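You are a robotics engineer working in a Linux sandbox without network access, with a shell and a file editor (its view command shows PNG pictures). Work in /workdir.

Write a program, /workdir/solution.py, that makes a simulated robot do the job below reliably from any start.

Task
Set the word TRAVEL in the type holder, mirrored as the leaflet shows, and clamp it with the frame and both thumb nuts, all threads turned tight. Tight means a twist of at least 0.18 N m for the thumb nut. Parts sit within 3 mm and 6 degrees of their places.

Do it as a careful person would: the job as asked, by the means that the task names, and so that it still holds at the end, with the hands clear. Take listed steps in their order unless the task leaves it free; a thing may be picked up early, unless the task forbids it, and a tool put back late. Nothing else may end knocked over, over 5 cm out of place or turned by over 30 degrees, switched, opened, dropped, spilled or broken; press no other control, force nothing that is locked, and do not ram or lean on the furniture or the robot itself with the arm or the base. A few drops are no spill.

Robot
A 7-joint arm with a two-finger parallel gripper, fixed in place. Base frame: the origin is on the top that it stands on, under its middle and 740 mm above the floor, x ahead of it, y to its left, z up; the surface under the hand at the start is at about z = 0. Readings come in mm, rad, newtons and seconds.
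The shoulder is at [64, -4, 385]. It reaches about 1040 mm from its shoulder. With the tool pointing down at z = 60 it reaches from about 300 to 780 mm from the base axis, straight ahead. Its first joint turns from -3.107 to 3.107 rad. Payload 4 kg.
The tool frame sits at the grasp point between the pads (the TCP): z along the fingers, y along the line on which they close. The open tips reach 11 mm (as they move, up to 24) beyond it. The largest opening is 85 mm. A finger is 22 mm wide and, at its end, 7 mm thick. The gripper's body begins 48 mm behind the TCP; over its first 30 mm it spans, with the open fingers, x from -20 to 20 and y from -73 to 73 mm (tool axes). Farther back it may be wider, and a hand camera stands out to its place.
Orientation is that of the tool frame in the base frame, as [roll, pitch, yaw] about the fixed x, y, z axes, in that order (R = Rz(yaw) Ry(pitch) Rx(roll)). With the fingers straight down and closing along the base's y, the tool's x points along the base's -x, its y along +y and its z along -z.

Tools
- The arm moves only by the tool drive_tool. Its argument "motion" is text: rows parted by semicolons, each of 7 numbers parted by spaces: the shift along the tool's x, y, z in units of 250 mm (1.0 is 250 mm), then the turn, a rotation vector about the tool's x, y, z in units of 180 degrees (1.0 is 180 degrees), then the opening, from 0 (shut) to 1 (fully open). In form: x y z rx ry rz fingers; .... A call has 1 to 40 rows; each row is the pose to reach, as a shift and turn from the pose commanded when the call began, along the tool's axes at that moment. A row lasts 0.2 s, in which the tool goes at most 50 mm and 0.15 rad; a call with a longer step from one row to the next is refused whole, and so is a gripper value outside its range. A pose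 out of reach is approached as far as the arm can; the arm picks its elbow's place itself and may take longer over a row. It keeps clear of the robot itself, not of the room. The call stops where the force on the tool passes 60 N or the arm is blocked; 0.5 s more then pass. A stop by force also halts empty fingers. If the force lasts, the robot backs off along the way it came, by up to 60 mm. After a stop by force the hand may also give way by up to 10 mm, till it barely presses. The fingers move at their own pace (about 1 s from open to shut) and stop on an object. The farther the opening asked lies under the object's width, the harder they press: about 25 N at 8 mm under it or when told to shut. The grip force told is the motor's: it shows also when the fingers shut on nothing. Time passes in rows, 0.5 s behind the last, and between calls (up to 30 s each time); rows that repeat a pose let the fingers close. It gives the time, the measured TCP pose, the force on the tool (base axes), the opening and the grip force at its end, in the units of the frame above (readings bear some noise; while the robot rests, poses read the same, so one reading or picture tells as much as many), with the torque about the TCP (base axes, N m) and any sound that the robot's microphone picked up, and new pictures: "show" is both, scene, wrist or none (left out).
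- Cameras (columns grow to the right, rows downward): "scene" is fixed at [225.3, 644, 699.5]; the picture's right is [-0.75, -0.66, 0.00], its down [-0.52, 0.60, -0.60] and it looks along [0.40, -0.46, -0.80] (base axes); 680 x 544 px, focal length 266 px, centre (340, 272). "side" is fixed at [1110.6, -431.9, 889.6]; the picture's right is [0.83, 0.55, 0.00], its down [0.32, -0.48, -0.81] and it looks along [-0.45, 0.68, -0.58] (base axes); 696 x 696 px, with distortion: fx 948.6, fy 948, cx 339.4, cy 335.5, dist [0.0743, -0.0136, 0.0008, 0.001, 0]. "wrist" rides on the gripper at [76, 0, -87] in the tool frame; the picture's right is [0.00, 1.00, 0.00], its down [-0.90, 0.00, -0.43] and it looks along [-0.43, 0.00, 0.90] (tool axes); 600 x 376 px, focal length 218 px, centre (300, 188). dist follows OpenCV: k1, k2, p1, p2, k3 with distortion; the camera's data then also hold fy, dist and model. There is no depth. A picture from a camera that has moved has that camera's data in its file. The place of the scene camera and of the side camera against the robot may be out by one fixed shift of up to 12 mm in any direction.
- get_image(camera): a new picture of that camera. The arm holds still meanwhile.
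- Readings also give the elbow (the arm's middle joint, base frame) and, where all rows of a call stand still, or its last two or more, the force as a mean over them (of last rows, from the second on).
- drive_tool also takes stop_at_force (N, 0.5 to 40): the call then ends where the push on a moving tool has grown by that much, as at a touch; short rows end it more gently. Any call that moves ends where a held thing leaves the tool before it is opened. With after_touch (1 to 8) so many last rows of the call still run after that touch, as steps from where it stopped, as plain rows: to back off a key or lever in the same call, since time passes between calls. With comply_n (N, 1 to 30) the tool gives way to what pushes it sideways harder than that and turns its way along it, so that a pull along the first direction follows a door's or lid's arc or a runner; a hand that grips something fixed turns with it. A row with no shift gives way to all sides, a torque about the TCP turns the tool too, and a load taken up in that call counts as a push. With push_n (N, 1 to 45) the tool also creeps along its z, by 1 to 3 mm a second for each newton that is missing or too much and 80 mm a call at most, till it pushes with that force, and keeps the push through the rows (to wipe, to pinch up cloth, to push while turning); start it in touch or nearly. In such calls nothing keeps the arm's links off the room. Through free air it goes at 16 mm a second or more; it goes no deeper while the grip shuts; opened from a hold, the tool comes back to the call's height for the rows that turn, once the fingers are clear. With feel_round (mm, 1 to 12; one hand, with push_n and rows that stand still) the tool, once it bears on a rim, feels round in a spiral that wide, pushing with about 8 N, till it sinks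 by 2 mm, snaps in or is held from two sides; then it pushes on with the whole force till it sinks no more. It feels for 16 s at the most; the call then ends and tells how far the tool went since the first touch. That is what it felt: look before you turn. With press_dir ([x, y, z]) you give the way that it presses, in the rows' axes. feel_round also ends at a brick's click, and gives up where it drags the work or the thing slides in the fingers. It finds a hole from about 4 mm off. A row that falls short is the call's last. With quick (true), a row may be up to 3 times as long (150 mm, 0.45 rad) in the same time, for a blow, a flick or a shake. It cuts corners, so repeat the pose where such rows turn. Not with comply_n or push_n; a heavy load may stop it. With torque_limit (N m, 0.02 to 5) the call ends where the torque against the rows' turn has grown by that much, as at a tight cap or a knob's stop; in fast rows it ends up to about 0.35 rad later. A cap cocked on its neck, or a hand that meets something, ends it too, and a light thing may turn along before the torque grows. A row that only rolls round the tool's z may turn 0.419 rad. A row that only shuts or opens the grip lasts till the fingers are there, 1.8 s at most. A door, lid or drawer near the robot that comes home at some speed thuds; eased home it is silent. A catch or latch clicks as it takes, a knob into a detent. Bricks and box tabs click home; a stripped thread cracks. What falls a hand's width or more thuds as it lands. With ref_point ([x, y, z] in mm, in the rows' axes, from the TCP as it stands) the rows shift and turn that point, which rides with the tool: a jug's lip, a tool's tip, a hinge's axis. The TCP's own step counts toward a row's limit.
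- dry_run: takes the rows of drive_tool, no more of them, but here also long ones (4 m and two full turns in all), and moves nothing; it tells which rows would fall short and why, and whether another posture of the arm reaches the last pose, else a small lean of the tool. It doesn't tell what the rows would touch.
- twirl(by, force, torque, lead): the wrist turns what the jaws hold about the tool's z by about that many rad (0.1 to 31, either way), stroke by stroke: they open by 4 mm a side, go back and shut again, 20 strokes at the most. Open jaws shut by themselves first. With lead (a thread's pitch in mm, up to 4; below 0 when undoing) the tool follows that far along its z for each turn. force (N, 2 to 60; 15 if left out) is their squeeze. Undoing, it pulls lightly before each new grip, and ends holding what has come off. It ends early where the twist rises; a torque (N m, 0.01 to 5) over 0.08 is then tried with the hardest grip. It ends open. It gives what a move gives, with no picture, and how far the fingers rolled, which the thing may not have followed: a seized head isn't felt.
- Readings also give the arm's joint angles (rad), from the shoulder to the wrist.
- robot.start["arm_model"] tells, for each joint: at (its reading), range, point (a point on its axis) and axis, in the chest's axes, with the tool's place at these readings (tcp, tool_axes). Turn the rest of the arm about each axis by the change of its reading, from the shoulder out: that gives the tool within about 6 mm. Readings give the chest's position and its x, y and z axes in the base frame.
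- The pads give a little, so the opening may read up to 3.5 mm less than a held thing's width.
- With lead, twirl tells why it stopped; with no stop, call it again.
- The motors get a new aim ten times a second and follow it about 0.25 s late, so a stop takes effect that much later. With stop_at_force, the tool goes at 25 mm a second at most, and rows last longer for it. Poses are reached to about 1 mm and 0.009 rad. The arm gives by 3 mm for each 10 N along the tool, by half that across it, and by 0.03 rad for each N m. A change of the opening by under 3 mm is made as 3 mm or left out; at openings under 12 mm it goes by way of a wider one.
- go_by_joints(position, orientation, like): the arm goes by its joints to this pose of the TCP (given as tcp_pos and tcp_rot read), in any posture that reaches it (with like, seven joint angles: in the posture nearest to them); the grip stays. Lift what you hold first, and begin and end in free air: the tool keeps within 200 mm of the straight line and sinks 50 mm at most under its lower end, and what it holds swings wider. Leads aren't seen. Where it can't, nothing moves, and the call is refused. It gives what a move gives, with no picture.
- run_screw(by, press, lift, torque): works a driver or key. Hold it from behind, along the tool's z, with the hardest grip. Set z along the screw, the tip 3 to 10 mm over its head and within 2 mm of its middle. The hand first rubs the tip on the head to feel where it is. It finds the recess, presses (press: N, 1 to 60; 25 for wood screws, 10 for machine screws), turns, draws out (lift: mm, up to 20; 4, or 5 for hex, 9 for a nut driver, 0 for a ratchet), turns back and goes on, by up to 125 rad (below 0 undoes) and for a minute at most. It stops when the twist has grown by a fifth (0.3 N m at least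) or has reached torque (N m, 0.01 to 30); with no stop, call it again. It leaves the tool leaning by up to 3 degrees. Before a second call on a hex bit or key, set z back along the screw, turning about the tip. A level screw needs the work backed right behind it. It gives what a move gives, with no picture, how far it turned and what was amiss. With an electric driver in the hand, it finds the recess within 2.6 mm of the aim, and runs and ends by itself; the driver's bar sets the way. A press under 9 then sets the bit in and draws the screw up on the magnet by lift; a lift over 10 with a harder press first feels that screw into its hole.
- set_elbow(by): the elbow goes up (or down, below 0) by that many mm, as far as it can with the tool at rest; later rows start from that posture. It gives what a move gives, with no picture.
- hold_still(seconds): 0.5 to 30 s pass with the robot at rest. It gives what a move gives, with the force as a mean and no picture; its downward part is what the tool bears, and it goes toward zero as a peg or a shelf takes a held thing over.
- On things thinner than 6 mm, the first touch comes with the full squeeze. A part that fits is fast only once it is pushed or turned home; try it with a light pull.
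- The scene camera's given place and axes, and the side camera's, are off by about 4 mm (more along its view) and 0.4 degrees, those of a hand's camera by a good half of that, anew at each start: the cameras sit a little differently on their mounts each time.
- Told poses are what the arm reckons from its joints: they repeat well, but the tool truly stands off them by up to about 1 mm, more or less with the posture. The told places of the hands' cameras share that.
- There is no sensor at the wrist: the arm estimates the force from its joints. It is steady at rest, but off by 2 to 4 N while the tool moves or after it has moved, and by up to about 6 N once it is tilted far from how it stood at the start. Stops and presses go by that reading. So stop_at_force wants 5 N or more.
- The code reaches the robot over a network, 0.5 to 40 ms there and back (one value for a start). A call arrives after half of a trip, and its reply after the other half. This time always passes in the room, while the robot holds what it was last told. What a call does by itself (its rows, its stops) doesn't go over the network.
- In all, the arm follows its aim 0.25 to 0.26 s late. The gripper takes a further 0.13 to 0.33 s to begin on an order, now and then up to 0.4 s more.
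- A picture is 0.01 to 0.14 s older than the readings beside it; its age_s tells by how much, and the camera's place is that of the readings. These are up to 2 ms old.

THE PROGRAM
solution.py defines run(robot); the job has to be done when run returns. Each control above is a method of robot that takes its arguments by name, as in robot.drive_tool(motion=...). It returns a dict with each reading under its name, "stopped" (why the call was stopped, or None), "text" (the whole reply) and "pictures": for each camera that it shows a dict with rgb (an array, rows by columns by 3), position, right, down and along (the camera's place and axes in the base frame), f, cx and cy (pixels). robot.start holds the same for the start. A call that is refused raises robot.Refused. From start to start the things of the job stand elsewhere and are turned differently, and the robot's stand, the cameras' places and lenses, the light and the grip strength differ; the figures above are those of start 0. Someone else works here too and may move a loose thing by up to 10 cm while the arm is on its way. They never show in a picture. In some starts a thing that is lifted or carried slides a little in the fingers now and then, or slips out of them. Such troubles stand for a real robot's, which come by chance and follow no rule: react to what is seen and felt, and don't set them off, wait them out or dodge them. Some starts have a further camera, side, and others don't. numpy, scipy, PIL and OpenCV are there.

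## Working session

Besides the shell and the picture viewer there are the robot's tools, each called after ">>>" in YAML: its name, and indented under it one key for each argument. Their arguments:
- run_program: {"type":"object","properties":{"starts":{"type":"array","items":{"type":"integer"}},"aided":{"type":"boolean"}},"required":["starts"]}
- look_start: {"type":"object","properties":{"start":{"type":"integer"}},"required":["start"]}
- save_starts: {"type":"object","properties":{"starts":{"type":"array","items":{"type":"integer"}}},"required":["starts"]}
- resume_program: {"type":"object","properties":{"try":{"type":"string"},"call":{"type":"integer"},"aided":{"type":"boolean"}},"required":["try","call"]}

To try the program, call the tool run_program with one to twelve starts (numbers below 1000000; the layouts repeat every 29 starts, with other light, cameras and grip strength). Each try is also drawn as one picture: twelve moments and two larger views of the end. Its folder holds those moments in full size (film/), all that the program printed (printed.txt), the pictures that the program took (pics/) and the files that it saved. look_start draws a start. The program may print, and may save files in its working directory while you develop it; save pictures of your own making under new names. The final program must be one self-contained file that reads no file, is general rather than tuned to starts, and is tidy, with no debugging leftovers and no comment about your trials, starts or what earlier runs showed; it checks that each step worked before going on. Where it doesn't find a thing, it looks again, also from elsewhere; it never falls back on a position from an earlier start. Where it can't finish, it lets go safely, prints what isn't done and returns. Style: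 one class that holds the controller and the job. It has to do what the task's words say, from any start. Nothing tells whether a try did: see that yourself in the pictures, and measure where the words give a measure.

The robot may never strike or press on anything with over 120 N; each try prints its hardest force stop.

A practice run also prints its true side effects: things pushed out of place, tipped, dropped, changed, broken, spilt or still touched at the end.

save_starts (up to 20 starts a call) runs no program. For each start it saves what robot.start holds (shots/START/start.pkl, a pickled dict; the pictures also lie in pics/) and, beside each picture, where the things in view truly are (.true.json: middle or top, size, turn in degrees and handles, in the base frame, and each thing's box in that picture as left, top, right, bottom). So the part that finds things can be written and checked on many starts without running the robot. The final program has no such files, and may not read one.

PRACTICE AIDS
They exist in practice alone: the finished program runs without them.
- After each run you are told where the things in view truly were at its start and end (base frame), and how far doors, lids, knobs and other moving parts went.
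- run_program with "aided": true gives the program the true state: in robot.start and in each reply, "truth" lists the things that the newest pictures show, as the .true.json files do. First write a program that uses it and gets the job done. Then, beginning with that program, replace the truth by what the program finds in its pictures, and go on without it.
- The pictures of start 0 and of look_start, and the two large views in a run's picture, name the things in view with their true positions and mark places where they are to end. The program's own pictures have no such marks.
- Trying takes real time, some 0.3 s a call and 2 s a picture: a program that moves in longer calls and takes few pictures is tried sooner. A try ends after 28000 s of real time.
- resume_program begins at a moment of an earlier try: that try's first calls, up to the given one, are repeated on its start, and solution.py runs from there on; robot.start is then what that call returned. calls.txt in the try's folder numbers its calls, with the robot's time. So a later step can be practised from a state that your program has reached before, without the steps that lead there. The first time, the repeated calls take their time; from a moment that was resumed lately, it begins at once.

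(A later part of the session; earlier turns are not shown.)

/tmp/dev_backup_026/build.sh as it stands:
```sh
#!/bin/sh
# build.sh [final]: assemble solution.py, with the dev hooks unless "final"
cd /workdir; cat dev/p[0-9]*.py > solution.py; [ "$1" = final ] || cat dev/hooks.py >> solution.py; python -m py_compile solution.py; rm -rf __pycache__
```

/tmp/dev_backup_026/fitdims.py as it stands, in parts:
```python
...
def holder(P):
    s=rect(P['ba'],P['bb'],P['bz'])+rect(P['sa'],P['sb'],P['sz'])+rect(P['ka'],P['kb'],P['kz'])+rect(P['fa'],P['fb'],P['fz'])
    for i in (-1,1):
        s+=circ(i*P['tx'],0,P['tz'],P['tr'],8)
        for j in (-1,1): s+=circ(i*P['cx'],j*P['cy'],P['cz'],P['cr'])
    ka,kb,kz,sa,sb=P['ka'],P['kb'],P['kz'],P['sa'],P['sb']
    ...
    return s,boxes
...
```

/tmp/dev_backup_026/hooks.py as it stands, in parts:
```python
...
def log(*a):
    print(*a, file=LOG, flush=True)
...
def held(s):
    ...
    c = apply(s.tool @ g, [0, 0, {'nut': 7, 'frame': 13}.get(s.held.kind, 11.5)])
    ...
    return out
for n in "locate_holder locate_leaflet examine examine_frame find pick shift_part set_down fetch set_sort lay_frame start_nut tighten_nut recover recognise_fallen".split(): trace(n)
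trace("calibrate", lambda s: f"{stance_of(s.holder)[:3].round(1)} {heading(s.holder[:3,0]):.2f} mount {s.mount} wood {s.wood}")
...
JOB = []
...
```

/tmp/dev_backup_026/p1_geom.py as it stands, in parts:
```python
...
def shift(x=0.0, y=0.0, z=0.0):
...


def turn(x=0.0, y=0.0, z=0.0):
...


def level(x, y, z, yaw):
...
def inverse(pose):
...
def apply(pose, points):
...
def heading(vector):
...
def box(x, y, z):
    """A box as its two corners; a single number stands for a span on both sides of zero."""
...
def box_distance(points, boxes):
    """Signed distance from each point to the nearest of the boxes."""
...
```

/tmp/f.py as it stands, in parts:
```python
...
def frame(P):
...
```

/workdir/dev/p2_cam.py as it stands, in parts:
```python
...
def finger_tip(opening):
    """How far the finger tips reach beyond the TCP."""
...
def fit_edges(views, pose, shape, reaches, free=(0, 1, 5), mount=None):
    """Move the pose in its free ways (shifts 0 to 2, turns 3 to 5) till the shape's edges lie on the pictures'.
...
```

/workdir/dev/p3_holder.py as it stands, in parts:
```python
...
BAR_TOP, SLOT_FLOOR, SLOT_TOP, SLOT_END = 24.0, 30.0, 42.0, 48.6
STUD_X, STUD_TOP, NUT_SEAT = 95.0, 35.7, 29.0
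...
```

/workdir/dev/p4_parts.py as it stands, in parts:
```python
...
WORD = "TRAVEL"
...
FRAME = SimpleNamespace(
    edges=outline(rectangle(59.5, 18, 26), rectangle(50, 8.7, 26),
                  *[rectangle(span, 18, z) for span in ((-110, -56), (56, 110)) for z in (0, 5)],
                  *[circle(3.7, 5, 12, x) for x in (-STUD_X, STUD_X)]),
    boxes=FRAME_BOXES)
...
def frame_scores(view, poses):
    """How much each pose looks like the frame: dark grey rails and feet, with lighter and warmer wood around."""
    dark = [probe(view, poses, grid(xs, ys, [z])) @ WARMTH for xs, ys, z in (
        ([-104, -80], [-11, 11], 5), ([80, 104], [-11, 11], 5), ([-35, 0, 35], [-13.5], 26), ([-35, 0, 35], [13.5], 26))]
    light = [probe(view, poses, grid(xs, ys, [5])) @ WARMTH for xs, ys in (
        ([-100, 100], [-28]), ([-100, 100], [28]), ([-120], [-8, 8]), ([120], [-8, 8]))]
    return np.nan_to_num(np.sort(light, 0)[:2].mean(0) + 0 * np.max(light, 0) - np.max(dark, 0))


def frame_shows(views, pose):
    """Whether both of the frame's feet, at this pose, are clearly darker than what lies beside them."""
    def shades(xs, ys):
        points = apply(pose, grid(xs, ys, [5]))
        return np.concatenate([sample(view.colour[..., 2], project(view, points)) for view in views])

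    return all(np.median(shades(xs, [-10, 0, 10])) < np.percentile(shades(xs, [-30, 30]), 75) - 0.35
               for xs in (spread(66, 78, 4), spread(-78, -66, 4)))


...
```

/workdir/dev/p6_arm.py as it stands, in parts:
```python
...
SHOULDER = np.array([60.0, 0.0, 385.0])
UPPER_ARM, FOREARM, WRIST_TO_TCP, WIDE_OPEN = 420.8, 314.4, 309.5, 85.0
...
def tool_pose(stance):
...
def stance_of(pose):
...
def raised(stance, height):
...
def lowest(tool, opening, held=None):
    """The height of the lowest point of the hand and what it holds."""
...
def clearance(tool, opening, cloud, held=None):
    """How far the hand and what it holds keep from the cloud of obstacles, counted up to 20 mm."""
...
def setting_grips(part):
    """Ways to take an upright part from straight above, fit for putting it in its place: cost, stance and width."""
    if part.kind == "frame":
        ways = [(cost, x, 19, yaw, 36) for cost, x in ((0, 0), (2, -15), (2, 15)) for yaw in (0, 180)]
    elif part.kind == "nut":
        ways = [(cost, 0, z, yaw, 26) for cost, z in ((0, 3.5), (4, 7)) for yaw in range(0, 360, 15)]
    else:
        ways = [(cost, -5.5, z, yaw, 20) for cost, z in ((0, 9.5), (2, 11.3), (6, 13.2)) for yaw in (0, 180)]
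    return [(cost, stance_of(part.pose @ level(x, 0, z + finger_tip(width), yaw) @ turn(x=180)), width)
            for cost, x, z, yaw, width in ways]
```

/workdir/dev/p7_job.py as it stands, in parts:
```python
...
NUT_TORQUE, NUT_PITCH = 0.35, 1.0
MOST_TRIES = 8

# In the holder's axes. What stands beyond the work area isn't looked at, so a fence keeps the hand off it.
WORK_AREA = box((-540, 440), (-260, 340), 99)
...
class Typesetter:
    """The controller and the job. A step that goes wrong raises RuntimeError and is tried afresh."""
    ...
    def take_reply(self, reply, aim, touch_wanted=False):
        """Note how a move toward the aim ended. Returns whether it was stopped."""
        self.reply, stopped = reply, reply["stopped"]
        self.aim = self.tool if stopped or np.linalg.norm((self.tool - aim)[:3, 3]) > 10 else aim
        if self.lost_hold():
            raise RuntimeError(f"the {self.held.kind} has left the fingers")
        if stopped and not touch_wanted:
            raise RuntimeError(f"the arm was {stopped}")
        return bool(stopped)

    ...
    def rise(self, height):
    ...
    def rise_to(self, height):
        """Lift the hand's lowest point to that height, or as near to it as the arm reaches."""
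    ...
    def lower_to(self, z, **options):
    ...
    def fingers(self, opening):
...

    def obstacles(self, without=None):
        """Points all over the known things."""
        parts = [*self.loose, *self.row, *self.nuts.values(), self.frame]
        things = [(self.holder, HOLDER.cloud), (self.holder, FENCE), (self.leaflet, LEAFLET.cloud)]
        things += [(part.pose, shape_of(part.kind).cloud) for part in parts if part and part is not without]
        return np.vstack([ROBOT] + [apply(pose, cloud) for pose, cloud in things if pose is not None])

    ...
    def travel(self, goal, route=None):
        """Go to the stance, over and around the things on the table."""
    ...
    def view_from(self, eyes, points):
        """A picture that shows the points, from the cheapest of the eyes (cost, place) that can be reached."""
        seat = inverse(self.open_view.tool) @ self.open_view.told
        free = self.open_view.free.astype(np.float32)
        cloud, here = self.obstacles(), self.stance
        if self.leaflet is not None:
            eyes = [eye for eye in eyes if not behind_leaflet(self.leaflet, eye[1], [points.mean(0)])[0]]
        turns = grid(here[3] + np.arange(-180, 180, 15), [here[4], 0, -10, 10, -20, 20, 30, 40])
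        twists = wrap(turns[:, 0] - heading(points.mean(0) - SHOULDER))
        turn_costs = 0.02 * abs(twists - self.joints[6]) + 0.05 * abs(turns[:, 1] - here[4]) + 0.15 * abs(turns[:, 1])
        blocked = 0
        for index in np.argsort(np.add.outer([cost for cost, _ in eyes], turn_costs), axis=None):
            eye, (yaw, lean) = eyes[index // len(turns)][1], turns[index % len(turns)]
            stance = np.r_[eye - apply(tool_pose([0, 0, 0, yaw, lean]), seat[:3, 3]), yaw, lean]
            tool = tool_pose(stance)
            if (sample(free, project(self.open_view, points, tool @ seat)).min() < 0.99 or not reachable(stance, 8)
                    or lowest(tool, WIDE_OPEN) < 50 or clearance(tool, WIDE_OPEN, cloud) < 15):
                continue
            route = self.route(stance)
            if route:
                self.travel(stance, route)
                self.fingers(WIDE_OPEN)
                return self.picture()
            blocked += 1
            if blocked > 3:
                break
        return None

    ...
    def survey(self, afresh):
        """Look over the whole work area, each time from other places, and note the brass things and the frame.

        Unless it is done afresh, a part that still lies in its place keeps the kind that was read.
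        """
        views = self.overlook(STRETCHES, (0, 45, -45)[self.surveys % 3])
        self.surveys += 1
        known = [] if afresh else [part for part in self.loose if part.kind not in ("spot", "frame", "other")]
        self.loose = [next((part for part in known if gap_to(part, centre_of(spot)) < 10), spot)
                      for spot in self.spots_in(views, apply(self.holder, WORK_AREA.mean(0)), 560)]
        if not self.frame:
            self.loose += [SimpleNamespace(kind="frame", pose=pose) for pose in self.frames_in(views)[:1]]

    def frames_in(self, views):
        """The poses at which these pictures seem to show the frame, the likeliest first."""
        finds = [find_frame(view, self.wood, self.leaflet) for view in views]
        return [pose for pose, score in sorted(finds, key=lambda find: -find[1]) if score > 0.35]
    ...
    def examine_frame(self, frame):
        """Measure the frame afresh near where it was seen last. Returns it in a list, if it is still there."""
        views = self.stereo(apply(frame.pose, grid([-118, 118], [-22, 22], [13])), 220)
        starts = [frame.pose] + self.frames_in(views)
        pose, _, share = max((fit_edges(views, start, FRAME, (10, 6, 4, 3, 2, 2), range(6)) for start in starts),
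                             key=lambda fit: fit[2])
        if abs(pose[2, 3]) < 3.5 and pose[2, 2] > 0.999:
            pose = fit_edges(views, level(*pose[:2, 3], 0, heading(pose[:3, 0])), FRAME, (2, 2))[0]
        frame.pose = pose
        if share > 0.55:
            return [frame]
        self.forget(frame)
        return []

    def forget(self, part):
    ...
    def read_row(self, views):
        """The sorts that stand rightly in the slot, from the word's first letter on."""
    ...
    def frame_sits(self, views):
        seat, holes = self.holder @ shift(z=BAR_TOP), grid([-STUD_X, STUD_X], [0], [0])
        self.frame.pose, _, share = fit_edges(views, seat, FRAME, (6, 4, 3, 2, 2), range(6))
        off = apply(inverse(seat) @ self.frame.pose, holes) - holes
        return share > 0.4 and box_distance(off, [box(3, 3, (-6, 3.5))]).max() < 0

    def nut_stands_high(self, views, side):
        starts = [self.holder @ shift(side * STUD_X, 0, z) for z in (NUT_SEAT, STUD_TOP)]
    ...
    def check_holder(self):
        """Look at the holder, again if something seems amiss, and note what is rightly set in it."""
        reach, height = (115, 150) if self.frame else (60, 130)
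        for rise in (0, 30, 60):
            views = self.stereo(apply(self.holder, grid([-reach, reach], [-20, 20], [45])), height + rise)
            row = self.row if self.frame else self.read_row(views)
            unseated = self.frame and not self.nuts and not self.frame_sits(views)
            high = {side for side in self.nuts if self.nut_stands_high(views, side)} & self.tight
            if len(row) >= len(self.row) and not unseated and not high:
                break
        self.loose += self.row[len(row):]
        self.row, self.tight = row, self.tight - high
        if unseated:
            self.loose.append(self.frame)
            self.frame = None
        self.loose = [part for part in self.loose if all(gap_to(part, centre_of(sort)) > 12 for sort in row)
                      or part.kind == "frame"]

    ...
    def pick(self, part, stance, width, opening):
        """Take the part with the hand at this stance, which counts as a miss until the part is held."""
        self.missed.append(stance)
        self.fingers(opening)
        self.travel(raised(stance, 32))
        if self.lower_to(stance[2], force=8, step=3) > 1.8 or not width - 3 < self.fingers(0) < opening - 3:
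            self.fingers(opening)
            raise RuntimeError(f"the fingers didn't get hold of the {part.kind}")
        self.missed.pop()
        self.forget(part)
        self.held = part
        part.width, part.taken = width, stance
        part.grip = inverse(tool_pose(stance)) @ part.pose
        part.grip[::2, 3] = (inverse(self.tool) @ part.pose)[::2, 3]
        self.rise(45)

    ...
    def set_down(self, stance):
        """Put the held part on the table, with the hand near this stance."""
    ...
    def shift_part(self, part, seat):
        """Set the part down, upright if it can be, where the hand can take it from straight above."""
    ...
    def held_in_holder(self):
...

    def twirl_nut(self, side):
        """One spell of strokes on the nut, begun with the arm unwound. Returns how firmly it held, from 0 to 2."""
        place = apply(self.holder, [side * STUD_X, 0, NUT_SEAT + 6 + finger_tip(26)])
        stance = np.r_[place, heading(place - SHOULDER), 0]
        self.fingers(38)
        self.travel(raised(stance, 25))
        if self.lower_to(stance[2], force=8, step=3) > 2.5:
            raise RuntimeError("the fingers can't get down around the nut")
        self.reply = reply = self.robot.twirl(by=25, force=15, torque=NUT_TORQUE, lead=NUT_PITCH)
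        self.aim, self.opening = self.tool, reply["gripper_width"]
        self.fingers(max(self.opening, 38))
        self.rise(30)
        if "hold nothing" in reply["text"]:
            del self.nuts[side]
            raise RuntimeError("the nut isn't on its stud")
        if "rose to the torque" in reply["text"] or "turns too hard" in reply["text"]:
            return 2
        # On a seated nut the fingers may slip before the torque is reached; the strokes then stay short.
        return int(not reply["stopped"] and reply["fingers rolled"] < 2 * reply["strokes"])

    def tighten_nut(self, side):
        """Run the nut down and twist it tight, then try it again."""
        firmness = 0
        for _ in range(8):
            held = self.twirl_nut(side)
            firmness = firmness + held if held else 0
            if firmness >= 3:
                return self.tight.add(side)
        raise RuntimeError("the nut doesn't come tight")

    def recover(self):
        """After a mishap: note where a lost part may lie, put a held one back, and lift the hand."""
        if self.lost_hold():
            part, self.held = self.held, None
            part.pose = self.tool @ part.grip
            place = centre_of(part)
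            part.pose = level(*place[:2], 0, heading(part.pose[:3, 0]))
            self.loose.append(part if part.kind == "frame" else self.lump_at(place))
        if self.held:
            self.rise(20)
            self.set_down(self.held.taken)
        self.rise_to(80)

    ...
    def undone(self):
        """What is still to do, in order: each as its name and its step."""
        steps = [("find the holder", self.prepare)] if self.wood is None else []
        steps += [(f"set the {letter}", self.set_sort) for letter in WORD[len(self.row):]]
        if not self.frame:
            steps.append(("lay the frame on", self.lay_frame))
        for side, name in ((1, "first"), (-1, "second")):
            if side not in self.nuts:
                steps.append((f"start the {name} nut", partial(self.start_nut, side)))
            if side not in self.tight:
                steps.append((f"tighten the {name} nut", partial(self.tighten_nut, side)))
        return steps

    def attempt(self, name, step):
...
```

```bash
cd /workdir; python - <<'E'
def edit(p,*pairs):
    s=open(p).read()
    for a,b in pairs:
        assert s.count(a)==1,(s.count(a),a)
        s=s.replace(a,b)
    open(p,'w').write(s)
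edit('dev/p4_parts.py',("75) - 0.35\n","75) - 0.25\n"),
("""    return np.nan_to_num(np.sort(light, 0)[:2].mean(0) + 0 * np.max(light, 0) - np.max(dark, 0))
""","""    return np.nan_to_num(np.sort(light, 0)[:2].mean(0) - np.max(dark, 0)) * np.isfinite(light).all(0)
"""))
edit('dev/p7_job.py',
('''raise RuntimeError(f"the arm was {stopped}")''','''raise RuntimeError(f"a move ended early ({stopped})")'''),
('''    def obstacles(self, without=None):''','''    def ready_fingers(self, opening):
        """Bring the empty fingers to this opening above all things, since their tips reach farther as they close."""
        self.rise_to(ALL_CLEAR + finger_tip(opening) - finger_tip(self.opening))
        self.fingers(opening)

    def obstacles(self, without=None):'''),
('''MOST_TRIES = 8
''','''MOST_TRIES = 8
ALL_CLEAR = 60.0  # a height above everything on the table but the leaflet
'''),
('''                    or lowest(tool, WIDE_OPEN) < 50 or clearance(tool, WIDE_OPEN, cloud) < 15):''',
'''                    or lowest(tool, WIDE_OPEN) < 50 or clearance(tool, WIDE_OPEN, cloud) < 15
                    or clearance(tool, self.opening, cloud) < 8):'''),
('''        self.missed.append(stance)
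        self.fingers(opening)
''','''        self.missed.append(stance)
        self.ready_fingers(opening)
'''),
('''        pose, _, share = max((fit_edges(views, start, FRAME, (10, 6, 4, 3, 2, 2), range(6)) for start in starts),
                             key=lambda fit: fit[2])
        if abs(pose[2, 3]) < 3.5 and pose[2, 2] > 0.999:
            pose = fit_edges(views, level(*pose[:2, 3], 0, heading(pose[:3, 0])), FRAME, (2, 2))[0]
        frame.pose = pose
        if share > 0.55:
            return [frame]
        self.forget(frame)
        return []
''','''        fits = [fit_edges(views, start, FRAME, (10, 6, 4, 3, 2, 2), range(6)) for start in starts]
        fits = [(share, pose) for pose, _, share in fits if share > 0.55 and frame_shows(views, pose)]
        if not fits:
            self.forget(frame)
            return []
        frame.pose = pose = max(fits, key=lambda fit: fit[0])[1]
        if abs(pose[2, 3]) < 3.5 and pose[2, 2] > 0.999:
            frame.pose = fit_edges(views, level(*pose[:2, 3], 0, heading(pose[:3, 0])), FRAME, (2, 2))[0]
        return [frame]
'''),
('''        self.frame.pose, _, share = fit_edges(views, seat, FRAME, (6, 4, 3, 2, 2), range(6))
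        off = apply(inverse(seat) @ self.frame.pose, holes) - holes
        return share > 0.4 and box_distance(off, [box(3, 3, (-6, 3.5))]).max() < 0
''','''        self.frame.pose, _, share = fit_edges(views, seat, FRAME, (6, 4, 3, 2, 2), range(6))
        off = apply(inverse(seat) @ self.frame.pose, holes) - holes
        in_place = share > 0.45 and box_distance(off, [box(3, 3, (-6, 3.5))]).max() < 0
        return frame_shows(views, seat) and (in_place or bool(self.nuts))
'''),
('''            row = self.row if self.frame else self.read_row(views)
            unseated = self.frame and not self.nuts and not self.frame_sits(views)
''','''            row = self.row if self.nuts and self.frame else self.read_row(views)
            unseated = self.frame and not self.frame_sits(views)
'''),
('''    def twirl_nut(self, side):
        """One spell of strokes on the nut, begun with the arm unwound. Returns how firmly it held, from 0 to 2."""
        place = apply(self.holder, [side * STUD_X, 0, NUT_SEAT + 6 + finger_tip(26)])
        stance = np.r_[place, heading(place - SHOULDER), 0]
        self.fingers(38)
        self.travel(raised(stance, 25))
        if self.lower_to(stance[2], force=8, step=3) > 2.5:
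            raise RuntimeError("the fingers can't get down around the nut")
        self.reply = reply = self.robot.twirl(by=25, force=15, torque=NUT_TORQUE, lead=NUT_PITCH)
        self.aim, self.opening = self.tool, reply["gripper_width"]
        self.fingers(max(self.opening, 38))
        self.rise(30)
        if "hold nothing" in reply["text"]:
            del self.nuts[side]
            raise RuntimeError("the nut isn't on its stud")
        if "rose''','''    def twirl_nut(self, side, way, torque):
        """One spell of strokes on the nut, down (way 1) or up (-1), begun with the arm unwound."""
        place = apply(self.holder, [side * STUD_X, 0, NUT_SEAT + 6 + finger_tip(26)])
        stance = np.r_[place, heading(place - SHOULDER), 0]
        self.ready_fingers(38)
        self.travel(raised(stance, 25))
        if self.lower_to(stance[2], force=8, step=3) > 2.5:
            raise RuntimeError("the fingers can't get down around the nut")
        self.reply = self.robot.twirl(by=25 * way, force=15, torque=torque, lead=NUT_PITCH * way)
        self.aim, self.opening = self.tool, self.reply["gripper_width"]
        if "hold nothing" in self.reply["text"]:
            del self.nuts[side]
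            raise RuntimeError("the nut isn't on its stud")
        return self.reply

    def run_nut_down(self, side):
        """One spell of strokes. Returns how firmly the nut held against them, from 0 to 2."""
        reply = self.twirl_nut(side, 1, NUT_TORQUE)
        self.fingers(max(self.opening, 38))
        self.rise(30)
        if "rose'''),
('''            held = self.twirl_nut(side)
''','''            held = self.run_nut_down(side)
'''),
('''    def recover(self):''','''    def remove_nut(self, side):
        """Run the nut off its stud again and put it back on the table."""
        self.tight.discard(side)
        if self.twirl_nut(side, -1, 3 * NUT_TORQUE)["gripper_width"] > 29:
            raise RuntimeError("the nut hasn't come off yet")
        self.held, self.opening = self.nuts.pop(side), 0
        self.held.grip = inverse(self.tool) @ self.holder @ shift(side * STUD_X, 0, STUD_TOP + 2)
        self.rise(45)
        self.set_down(self.held.taken)

    def remove_frame(self):
        frame, self.frame = self.frame, None
        self.loose.append(frame)
        self.shift_part(frame, self.holder @ shift(z=BAR_TOP))

    def recover(self):'''),
('''        steps += [(f"set the {letter}", self.set_sort) for letter in WORD[len(self.row):]]
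''','''        if not self.frame:
            steps += [("take a nut off again", partial(self.remove_nut, side)) for side in self.nuts]
        elif len(self.row) < len(WORD):
            steps.append(("take the frame off again", self.remove_frame))
        steps += [(f"set the {letter}", self.set_sort) for letter in WORD[len(self.row):]]
'''),
)
E
sed -i 's/start_nut tighten_nut recover/start_nut tighten_nut remove_nut remove_frame recover/' dev/hooks.py
sh dev/build.sh; ls runs/030_start121/*.pkl | tr '\n' ' '
cat > dev/inject.py <<'E'
JOB[0].attempt("check the holder", JOB[0].check_holder)
E
echo /workdir/runs/030_start121/state_379.pkl > dev/resume.txt
```

```text
runs/030_start121/held.pkl runs/030_start121/state_0.pkl runs/030_start121/state_119.pkl runs/030_start121/state_142.pkl runs/030_start121/state_19.pkl runs/030_start121/state_209.pkl runs/030_start121/state_254.pkl runs/030_start121/state_279.pkl runs/030_start121/state_300.pkl runs/030_start121/state_323.pkl runs/030_start121/state_379.pkl runs/030_start121/state_403.pkl runs/030_start121/state_442.pkl runs/030_start121/state_483.pkl runs/030_start121/state_533.pkl runs/030_start121/state_595.pkl runs/030_start121/state_63.pkl runs/030_start121/state_713.pkl 
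```

>>> resume_program:
  try: "030_start121"
  call: 379
  aided: true

```text
start 121: the program ran to its end; ended at 1546 s after 199 calls; force stops 0; side effects: none; picture: runs/031_start121/film.png
truly, at the start (base frame, mm): letter t sort middle [215.0, 450.0, 18.0], turned -30.0 degrees; letter r sort middle [203.0, 239.0, 12.0], turned -109.0 degrees; letter a sort middle [395.0, 431.0, 12.0], turned -161.0 degrees; letter v sort middle [275.0, 566.0, 12.0], turned 113.0 degrees; letter e sort middle [65.0, 480.0, 12.0], turned 104.0 degrees; letter l sort middle [444.0, 380.0, 12.0], turned -53.0 degrees; clamp frame middle [542.0, 519.0, 13.0], turned 14.0 degrees; thumb nut middle [664.0, 617.0, 7.0], turned -36.0 degrees; thumb nut middle [372.0, 603.0, 7.0], turned 166.0 degrees; leaflet middle [200.0, 703.0, 133.0], turned 39.0 degrees; letter f sort middle [255.0, 394.0, 18.0], turned 45.0 degrees; type board middle [258.0, 357.0, 5.0], turned 45.0 degrees; letter k sort middle [334.0, 315.0, 18.0], turned 45.0 degrees; stud box middle [-42.0, 375.0, 10.0], turned -135.0 degrees; knobbed cover middle [14.0, 318.0, 9.0], turned -135.0 degrees; cufflink pad middle [-99.0, 431.0, 13.0], turned -135.0 degrees
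truly, at the end (base frame, mm): letter t sort middle [421.0, 556.0, 42.0], turned 45.0 degrees; letter r sort middle [410.0, 544.0, 42.0], turned 45.0 degrees; letter a sort middle [399.0, 533.0, 42.0], turned 45.0 degrees; letter v sort middle [387.0, 522.0, 42.0], turned 45.0 degrees; letter e sort middle [376.0, 510.0, 42.0], turned 45.0 degrees; letter l sort middle [364.0, 499.0, 42.0], turned 45.0 degrees; clamp frame middle [393.0, 527.0, 37.0], turned -135.0 degrees; thumb nut middle [460.0, 594.0, 36.0], turned -37.0 degrees; thumb nut middle [325.0, 460.0, 36.0], turned -39.0 degrees; leaflet middle [200.0, 703.0, 133.0], turned 39.0 degrees; letter f sort middle [255.0, 394.0, 18.0], turned 45.0 degrees; type board middle [258.0, 357.0, 5.0], turned 45.0 degrees; letter k sort middle [334.0, 315.0, 18.0], turned 45.0 degrees; knobbed cover middle [14.0, 318.0, 9.0], turned -135.0 degrees; stud box middle [-42.0, 375.0, 10.0], turned -135.0 degrees; cufflink pad middle [-99.0, 431.0, 13.0], turned -135.0 degrees
The word is set and clamped.
cpu 12 t 1546 calls 577 pics 42 arm 219
```

```bash
cd /workdir; rm dev/inject.py; cut -c1-330 runs/031_start121/log.txt | sed 's/row \[<T.*>\] frame/row.. frame/' | head -70
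```

```text
check_holder [] t=708 call=379 pic=0
-> None row.. frame None nuts [<nut [96.0, 1.0, 32.3] 0.0>] tight set()
remove_nut [1] t=717 call=391 pic=6
  feel [[0, 0, -25.00]] t=726 call=393 pic=6
  -> -0.05 tcp(H) [94.9, 0.4, 58.8] F(H) [0.0, -0.4, 0.6] w 38.4 
      twirl [459.9, 593.6, 64.8] [ 52.  81. -22.  27.  22.  74. 154.] 25.6 -9.076 4 | it has come off its thread and is still held | ['fingers rolled: -9.076', 'strokes: 4', 'stopped: it has come off its thread and is still held']
  set_down [[529.5, 463.1, 27.4, 45.0, 0.0]] t=772 call=396 pic=6
    feel [[0, 0, -37.90]] t=782 call=398 pic=6
    -> 1.55 tcp(H) [51.9, -142.9, 24.9] F(H) [0.1, -1.6, 3.6] w 25.6 
    release [] t=788 call=400 pic=6
    -> <nut [51.8, -144.2, -2.2] -170.8> tcp(H) [51.7, -142.5, 53.0] F(H) [-0.1, -2.1, 0.5] w 34.4 
check_holder [] t=791 call=402 pic=6
-> None row.. frame None nuts [] tight set()
lay_frame [] t=800 call=408 pic=8
  fetch [frame, <(4, 4)>] t=800 call=408 pic=8
    find [frame] t=800 call=408 pic=8
      examine_frame [<frame [-1.1, 2.3, 15.5] 0.2>] t=800 call=408 pic=8
      -> [<frame [-7.9, 58.4, 5.4] 1.6>] 
    -> <frame [-7.9, 58.4, 5.4] 1.6> 
    pick [<frame [-7.9, 58.4, 5.4] 1.6>, [334.6, 550.3, 46.7, 46.6, 2.8], 36, 42] t=803 call=412 pic=10
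      feel [[0, 0, -32.00]] t=812 call=414 pic=10
      -> -0.19 tcp(H) [-25.3, 56.6, 46.5] F(H) [-0.3, 0.3, 0.3] w 42.4 
  measure_held [] t=818 call=418 pic=10
  -> None grip [14.77, -1.48, 42.58] pitch -0.0 truth-est(tool) [-0.2, 1.0, -0.9] tilt 2
  feel [[0, 0, -21.00]] t=820 call=420 pic=11
  -> 13.40 tcp(H) [-14.9, -0.1, 77.0] F(H) [-1.8, -1.9, -1.0] w 36.0 stopped in row 9: the force on the tool 
  measure_held [] t=823 call=422 pic=11
  -> None grip [14.87, -1.48, 42.97] pitch 0.4 truth-est(tool) [0.4, 0.7, -1.2] tilt 3
  feel [[0, 0, -21.03]] t=824 call=424 pic=12
  -> 13.71 tcp(H) [-14.5, -0.2, 77.6] F(H) [0.4, -1.1, -0.7] w 36.0 stopped in row 9: the force on the tool 
  measure_held [] t=827 call=426 pic=12
  -> None grip [14.75, -1.48, 43.44] pitch 0.7 truth-est(tool) [0.5, 0.6, -1.7] tilt 2
  feel [[0, 0, -21.19]] t=828 call=428 pic=13
  -> 13.42 tcp(H) [-14.8, 1.7, 77.7] F(H) [0.1, 0.2, -0.1] w 36.0 stopped in row 10: the force on the tool
  measure_held [] t=832 call=430 pic=13
  -> None grip [14.64, -1.48, 43.13] pitch 0.7 truth-est(tool) [0.1, 1.1, -1.6] tilt 2
  feel [[0, 0, -20.88]] t=832 call=432 pic=14
  -> 7.21 tcp(H) [-16.7, -0.1, 71.2] F(H) [0.3, -1.3, -0.5] w 36.0 stopped in row 13: the force on the tool
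  measure_held [] t=836 call=434 pic=14
  -> None grip [15.63, -1.48, 41.61] pitch -1.6 truth-est(tool) [0.1, 0.8, -1.2] tilt 3
  feel [[0, 0, -21.04]] t=837 call=436 pic=15
  -> 2.54 tcp(H) [-14.1, -1.1, 65.6] F(H) [-1.6, 0.9, 4.1] w 36.0 
  release [] t=841 call=437 pic=15
  -> <frame [0.1, 0.2, 23.5] -0.2> tcp(H) [-13.5, -1.3, 93.5] F(H) [-1.1, 0.4, 1.9] w 44.4 
check_holder [] t=844 call=439 pic=15
-> None row.. frame <frame [0.8, -1.0, 23.1] -0.0> nuts [] tight set()
start_nut [1] t=852 call=444 pic=17
  fetch [nut, <(4, 4)>] t=852 call=444 pic=17
    find [nut] t=852 call=444 pic=17
      examine [[530.4, 462.2, 5.9]] t=852 call=444 pic=17
      -> [<nut [52.6, -142.4, 0.0] -44.9>] 
    -> <nut [52.6, -142.4, 0.0] -44.9> 
    pick [<nut [52.6, -142.4, 0.0] -44.9>, [529.7, 464.1, 27.4, 45.0, 0.0], 26, 38] t=857 call=448 pic=19
      feel [[0, 0, -31.77]] t=866 call=452 pic=19
      -> -0.05 tcp(H) [52.7, -142.4, 27.3] F(H) [-0.5, -1.3, 1.5] w 38.4 
  measure_held [] t=880 call=456 pic=19
  -> None grip [-0.36, 0.0, 27.09] pitch 0.0 truth-est(tool) [0.7, 0.3, 0.1] tilt 0
  feel [[0, 0, -15]] t=881 call=458 pic=20
  -> 7.78 tcp(H) [94.1, -0.2, 62.3] F(H) [-0.6, -0.2, -0.2] w 25.2 stopped in row 11: the force on the tool
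  measure_held [] t=884 call=459 pic=20
  -> None grip [-0.45, 0.0, 26.9] pitch -0.0 truth-est(tool) [-0.6, -0.5, 0.4] tilt 0
  feel [[0, 0, 9]] t=893 call=462 pic=21
  -> 8.12 tcp(H) [94.4, -1.0, 61.2] F(H) [-1.3, -4.2, -1.0] w 25.2 stopped in row 12: the force on the tool
  release [] t=896 call=463 pic=21
  -> <nut [94.5, -0.7, 34.3] -173.5> tcp(H) [94.0, -1.0, 91.2] F(H) [-0.6, -0.6, 0.7] w 34.4 
check_holder [] t=900 call=466 pic=21
-> None row.. frame <frame [0.9, -0.4, 23.2] -0.0> nuts [<nut [95.1, 0.1, 33.8] 0.0>] tight set()
tighten_nut [1] t=905 call=471 pic=23
  feel [[0, 0, -25.00]] t=914 call=473 pic=23
  -> 0.05 tcp(H) [94.6, -0.2, 58.9] F(H) [-1.1, 0.4, 1.1] w 38.4 
```

```bash
cd /workdir; cat runs/030_start116/printed.txt; grep -n -B22 -A14 "sits badly" runs/030_start116/log.txt | cut -c1-230 | sed 's/row \[<T.*>\] frame/row.. frame/' | head -70
```

```text
Trouble with the step 'set the T': the T has left the fingers.
Trouble with the step 'lay the frame on': the frame has left the fingers.
Trouble with the step 'start the first nut': the nut sits badly in the fingers.
The word is set and clamped.
cpu 38 t 1233 calls 463 pics 111 arm 154
209-  measure_held [] t=532 call=293 pic=82
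210-  -> None grip [5.67, 0.0, 44.27] pitch -0.7 truth-est(tool) [-6.0, 0.5, -2.2] tilt 0
211-  feel [[0, 0, -21.29]] t=533 call=295 pic=83
212-  -> 16.06 tcp(H) [-5.7, -0.4, 81.4] F(H) [0.7, -2.5, -0.6] w 36.0 stopped in row 8: the force on the tool 
213-  measure_held [] t=536 call=297 pic=83
214-  -> None grip [-0.16, 0.0, 43.73] pitch -2.8 truth-est(tool) [1.4, 0.5, -2.7] tilt 2
215-  feel [[0, 0, -20.98]] t=538 call=299 pic=84
216-  -> 1.12 tcp(H) [2.0, -1.4, 65.8] F(H) [1.0, 1.0, -0.2] w 36.0 
217-  release [] t=541 call=300 pic=84
218-  -> <frame [-0.3, -1.3, 22.1] 0.0> tcp(H) [1.7, -1.4, 94.4] F(H) [1.2, -0.1, -0.9] w 44.4 
219-check_holder [] t=544 call=302 pic=84
220--> None row.. frame <frame [0.9, -0.2, 22.8] -0.0> nuts [] t
221-start_nut [1] t=553 call=307 pic=86
222-  fetch [nut, <(4, 4)>] t=553 call=307 pic=86
223-    find [nut] t=553 call=307 pic=86
224-      examine [[536.2, 384.1, 8.1]] t=553 call=307 pic=86
225-      -> [<nut [-111.7, -66.4, 0.0] -89.9>] 
226-    -> <nut [-111.7, -66.4, 0.0] -89.9> 
227-    pick [<nut [-111.7, -66.4, 0.0] -89.9>, [520.4, 388.2, 27.4, 30.0, 0.0], 26, 38] t=556 call=311 pic=88
228-      feel [[0, 0, -32.08]] t=562 call=314 pic=88
229-      -> -0.35 tcp(H) [-111.9, -66.4, 27.0] F(H) [0.1, -2.5, 0.3] w 38.0 
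230-  measure_held [] t=577 call=319 pic=88
231:  !! measure_held: the nut sits badly in the fingers
232:!! start_nut: the nut sits badly in the fingers
233-recover [] t=577 call=320 pic=89
234-  set_down [[520.4, 388.2, 27.4, 30.0, 0.0]] t=578 call=321 pic=89
235-    feel [[0, 0, -38.08]] t=588 call=323 pic=89
236-    -> 7.45 tcp(H) [-111.3, -66.5, 30.8] F(H) [-0.2, -1.3, 0.3] w 25.2 stopped in row 25: the force on the tool
237-    release [] t=593 call=324 pic=89
238-    -> <nut [-111.4, -66.5, 3.6] -90.0> tcp(H) [-111.6, -66.9, 60.5] F(H) [-0.7, -1.9, 0.5] w 34.4 
239-check_holder [] t=597 call=327 pic=89
240--> None row.. frame <frame [0.8, -0.3, 22.8] 0.1> nuts [] ti
241-start_nut [1] t=603 call=332 pic=91
242-  fetch [nut, <(4, 4)>] t=603 call=332 pic=91
243-    find [nut] t=603 call=332 pic=91
244-      examine [[520.6, 388.6, 11.7]] t=603 call=332 pic=91
245-      -> [<nut [-111.1, -66.2, 0.0] -89.9>] 
246-    -> <nut [-111.1, -66.2, 0.0] -89.9> 
```

```bash
cd /workdir; cat > dev/edit.py <<'E'
def edit(p,*pairs):
    s=open(p).read()
    for a,b in pairs:
        assert s.count(a)==1,(s.count(a),a)
        s=s.replace(a,b)
    open(p,'w').write(s)
E
python - <<'E'
exec(open('dev/edit.py').read())
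edit('dev/p7_job.py',
('''        part.grip = inverse(tool_pose(stance)) @ part.pose
        part.grip[::2, 3] = (inverse(self.tool) @ part.pose)[::2, 3]
''','''        part.grip = squared(inverse(tool_pose(stance)) @ part.pose)
        part.grip[::2, 3] = (inverse(self.tool) @ part.pose)[::2, 3]
'''))
edit('dev/p6_arm.py',
('''    return [(cost, stance_of(part.pose @ level(x, 0, z + finger_tip(width), yaw) @ turn(x=180)), width)
            for cost, x, z, yaw, width in ways]''','''    tips = [(cost, stance_of(part.pose @ level(x, 0, z, yaw) @ turn(x=180)), width) for cost, x, z, yaw, width in ways]
    return [(cost, stance_of(tool_pose(tip) @ shift(z=-finger_tip(width))), width) for cost, tip, width in tips]


def squared(grip):
    """A part's pose in the hand's axes, once the pads have centred it and turned its upright axis into their plane."""
    up = grip[:3, 2]
    pose = shift(grip[0, 3], 0, grip[2, 3])
    pose[:3, :3] = Rotation.align_vectors(up * [1, 0, 1], up)[0].as_matrix() @ grip[:3, :3]
    return pose'''))
E
cat > dev/drop_inject.py <<'E'
RNG = np.random.default_rng(int(time.time() * 1000) % 2**31)
PLAN = [str(RNG.choice(list("TRAVEL"))), str(RNG.choice(["frame", "nut"]))]
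_travel0 = Typesetter.travel
def _travel(self, goal, route=None):
    if self.held and self.held.kind in PLAN and box_distance(apply(inverse(self.holder), [goal[:3]]), [box(110, 12, (50, 200))])[0] < 0:
        PLAN.remove(self.held.kind)
        off = np.array([RNG.uniform(-25, 25), RNG.choice([0, 0, -1, -1, 1]) * RNG.uniform(0, 40), RNG.uniform(0, 12)])
        g = goal + [*(self.holder[:3, :3] @ off), RNG.choice([0, 1]) * RNG.uniform(-25, 25), 0]
        _travel0(self, g)
        log('      INJECT drop', self.held.kind, self.held_in_holder().round(1))
        w = (self.held.width + 10) / 85
        self.robot.drive_tool(motion=f"0 0 0 0 0 0 {w}; 0 0 0 0 0 0 {w}; 0 0 0 0 0 0 {w}")
        self.robot.drive_tool(motion=f"0 0 -0.05 0 0 0 {w}; 0 0 -0.1 0 0 0 {w}")
        self.reply = self.robot.drive_tool(motion="0 0 0 0 0 0 0; 0 0 0 0 0 0 0")
        self.aim = self.tool
        self.held.grip = shift(z=25) @ self.held.grip
        raise RuntimeError("injected drop")
    return _travel0(self, goal, route)
Typesetter.travel = _travel
E
cp dev/drop_inject.py dev/inject.py; sh dev/build.sh; python - <<'E'
exec(open('/workdir/dev/lib.py').read())
p=SimpleNamespace(kind='frame',pose=level(500,100,5,30)@turn(x=10)@turn(y=3))
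for c,s,w in setting_grips(p)[:2]:
    print(s); print(squared(inverse(tool_pose(s))@p.pose))
p=SimpleNamespace(kind='T',pose=level(500,100,0,30))
for c,s,w in setting_grips(p)[:2]:
    print(s); print(squared(inverse(tool_pose(s))@p.pose))
E
```

```text
[503.56  98.25  46.75  30.    -3.  ]
[[ 1.   -0.01  0.   -0.02]
 [-0.01 -1.    0.    0.  ]
 [ 0.   -0.   -1.   41.81]
 [ 0.    0.    0.    1.  ]]
[503.56  98.25  46.75 210.     3.  ]
[[-1.    0.01 -0.    0.02]
 [ 0.01  1.   -0.    0.  ]
 [ 0.   -0.   -1.   41.81]
 [ 0.    0.    0.    1.  ]]
[495.24  97.25  33.8   30.     0.  ]
[[ 1.  -0.   0.   5.5]
 [-0.  -1.   0.   0. ]
 [ 0.   0.  -1.  33.8]
 [ 0.   0.   0.   1. ]]
[495.24  97.25  33.8  210.     0.  ]
[[-1.  -0.   0.  -5.5]
 [-0.   1.   0.   0. ]
 [ 0.   0.  -1.  33.8]
 [ 0.   0.   0.   1. ]]
```

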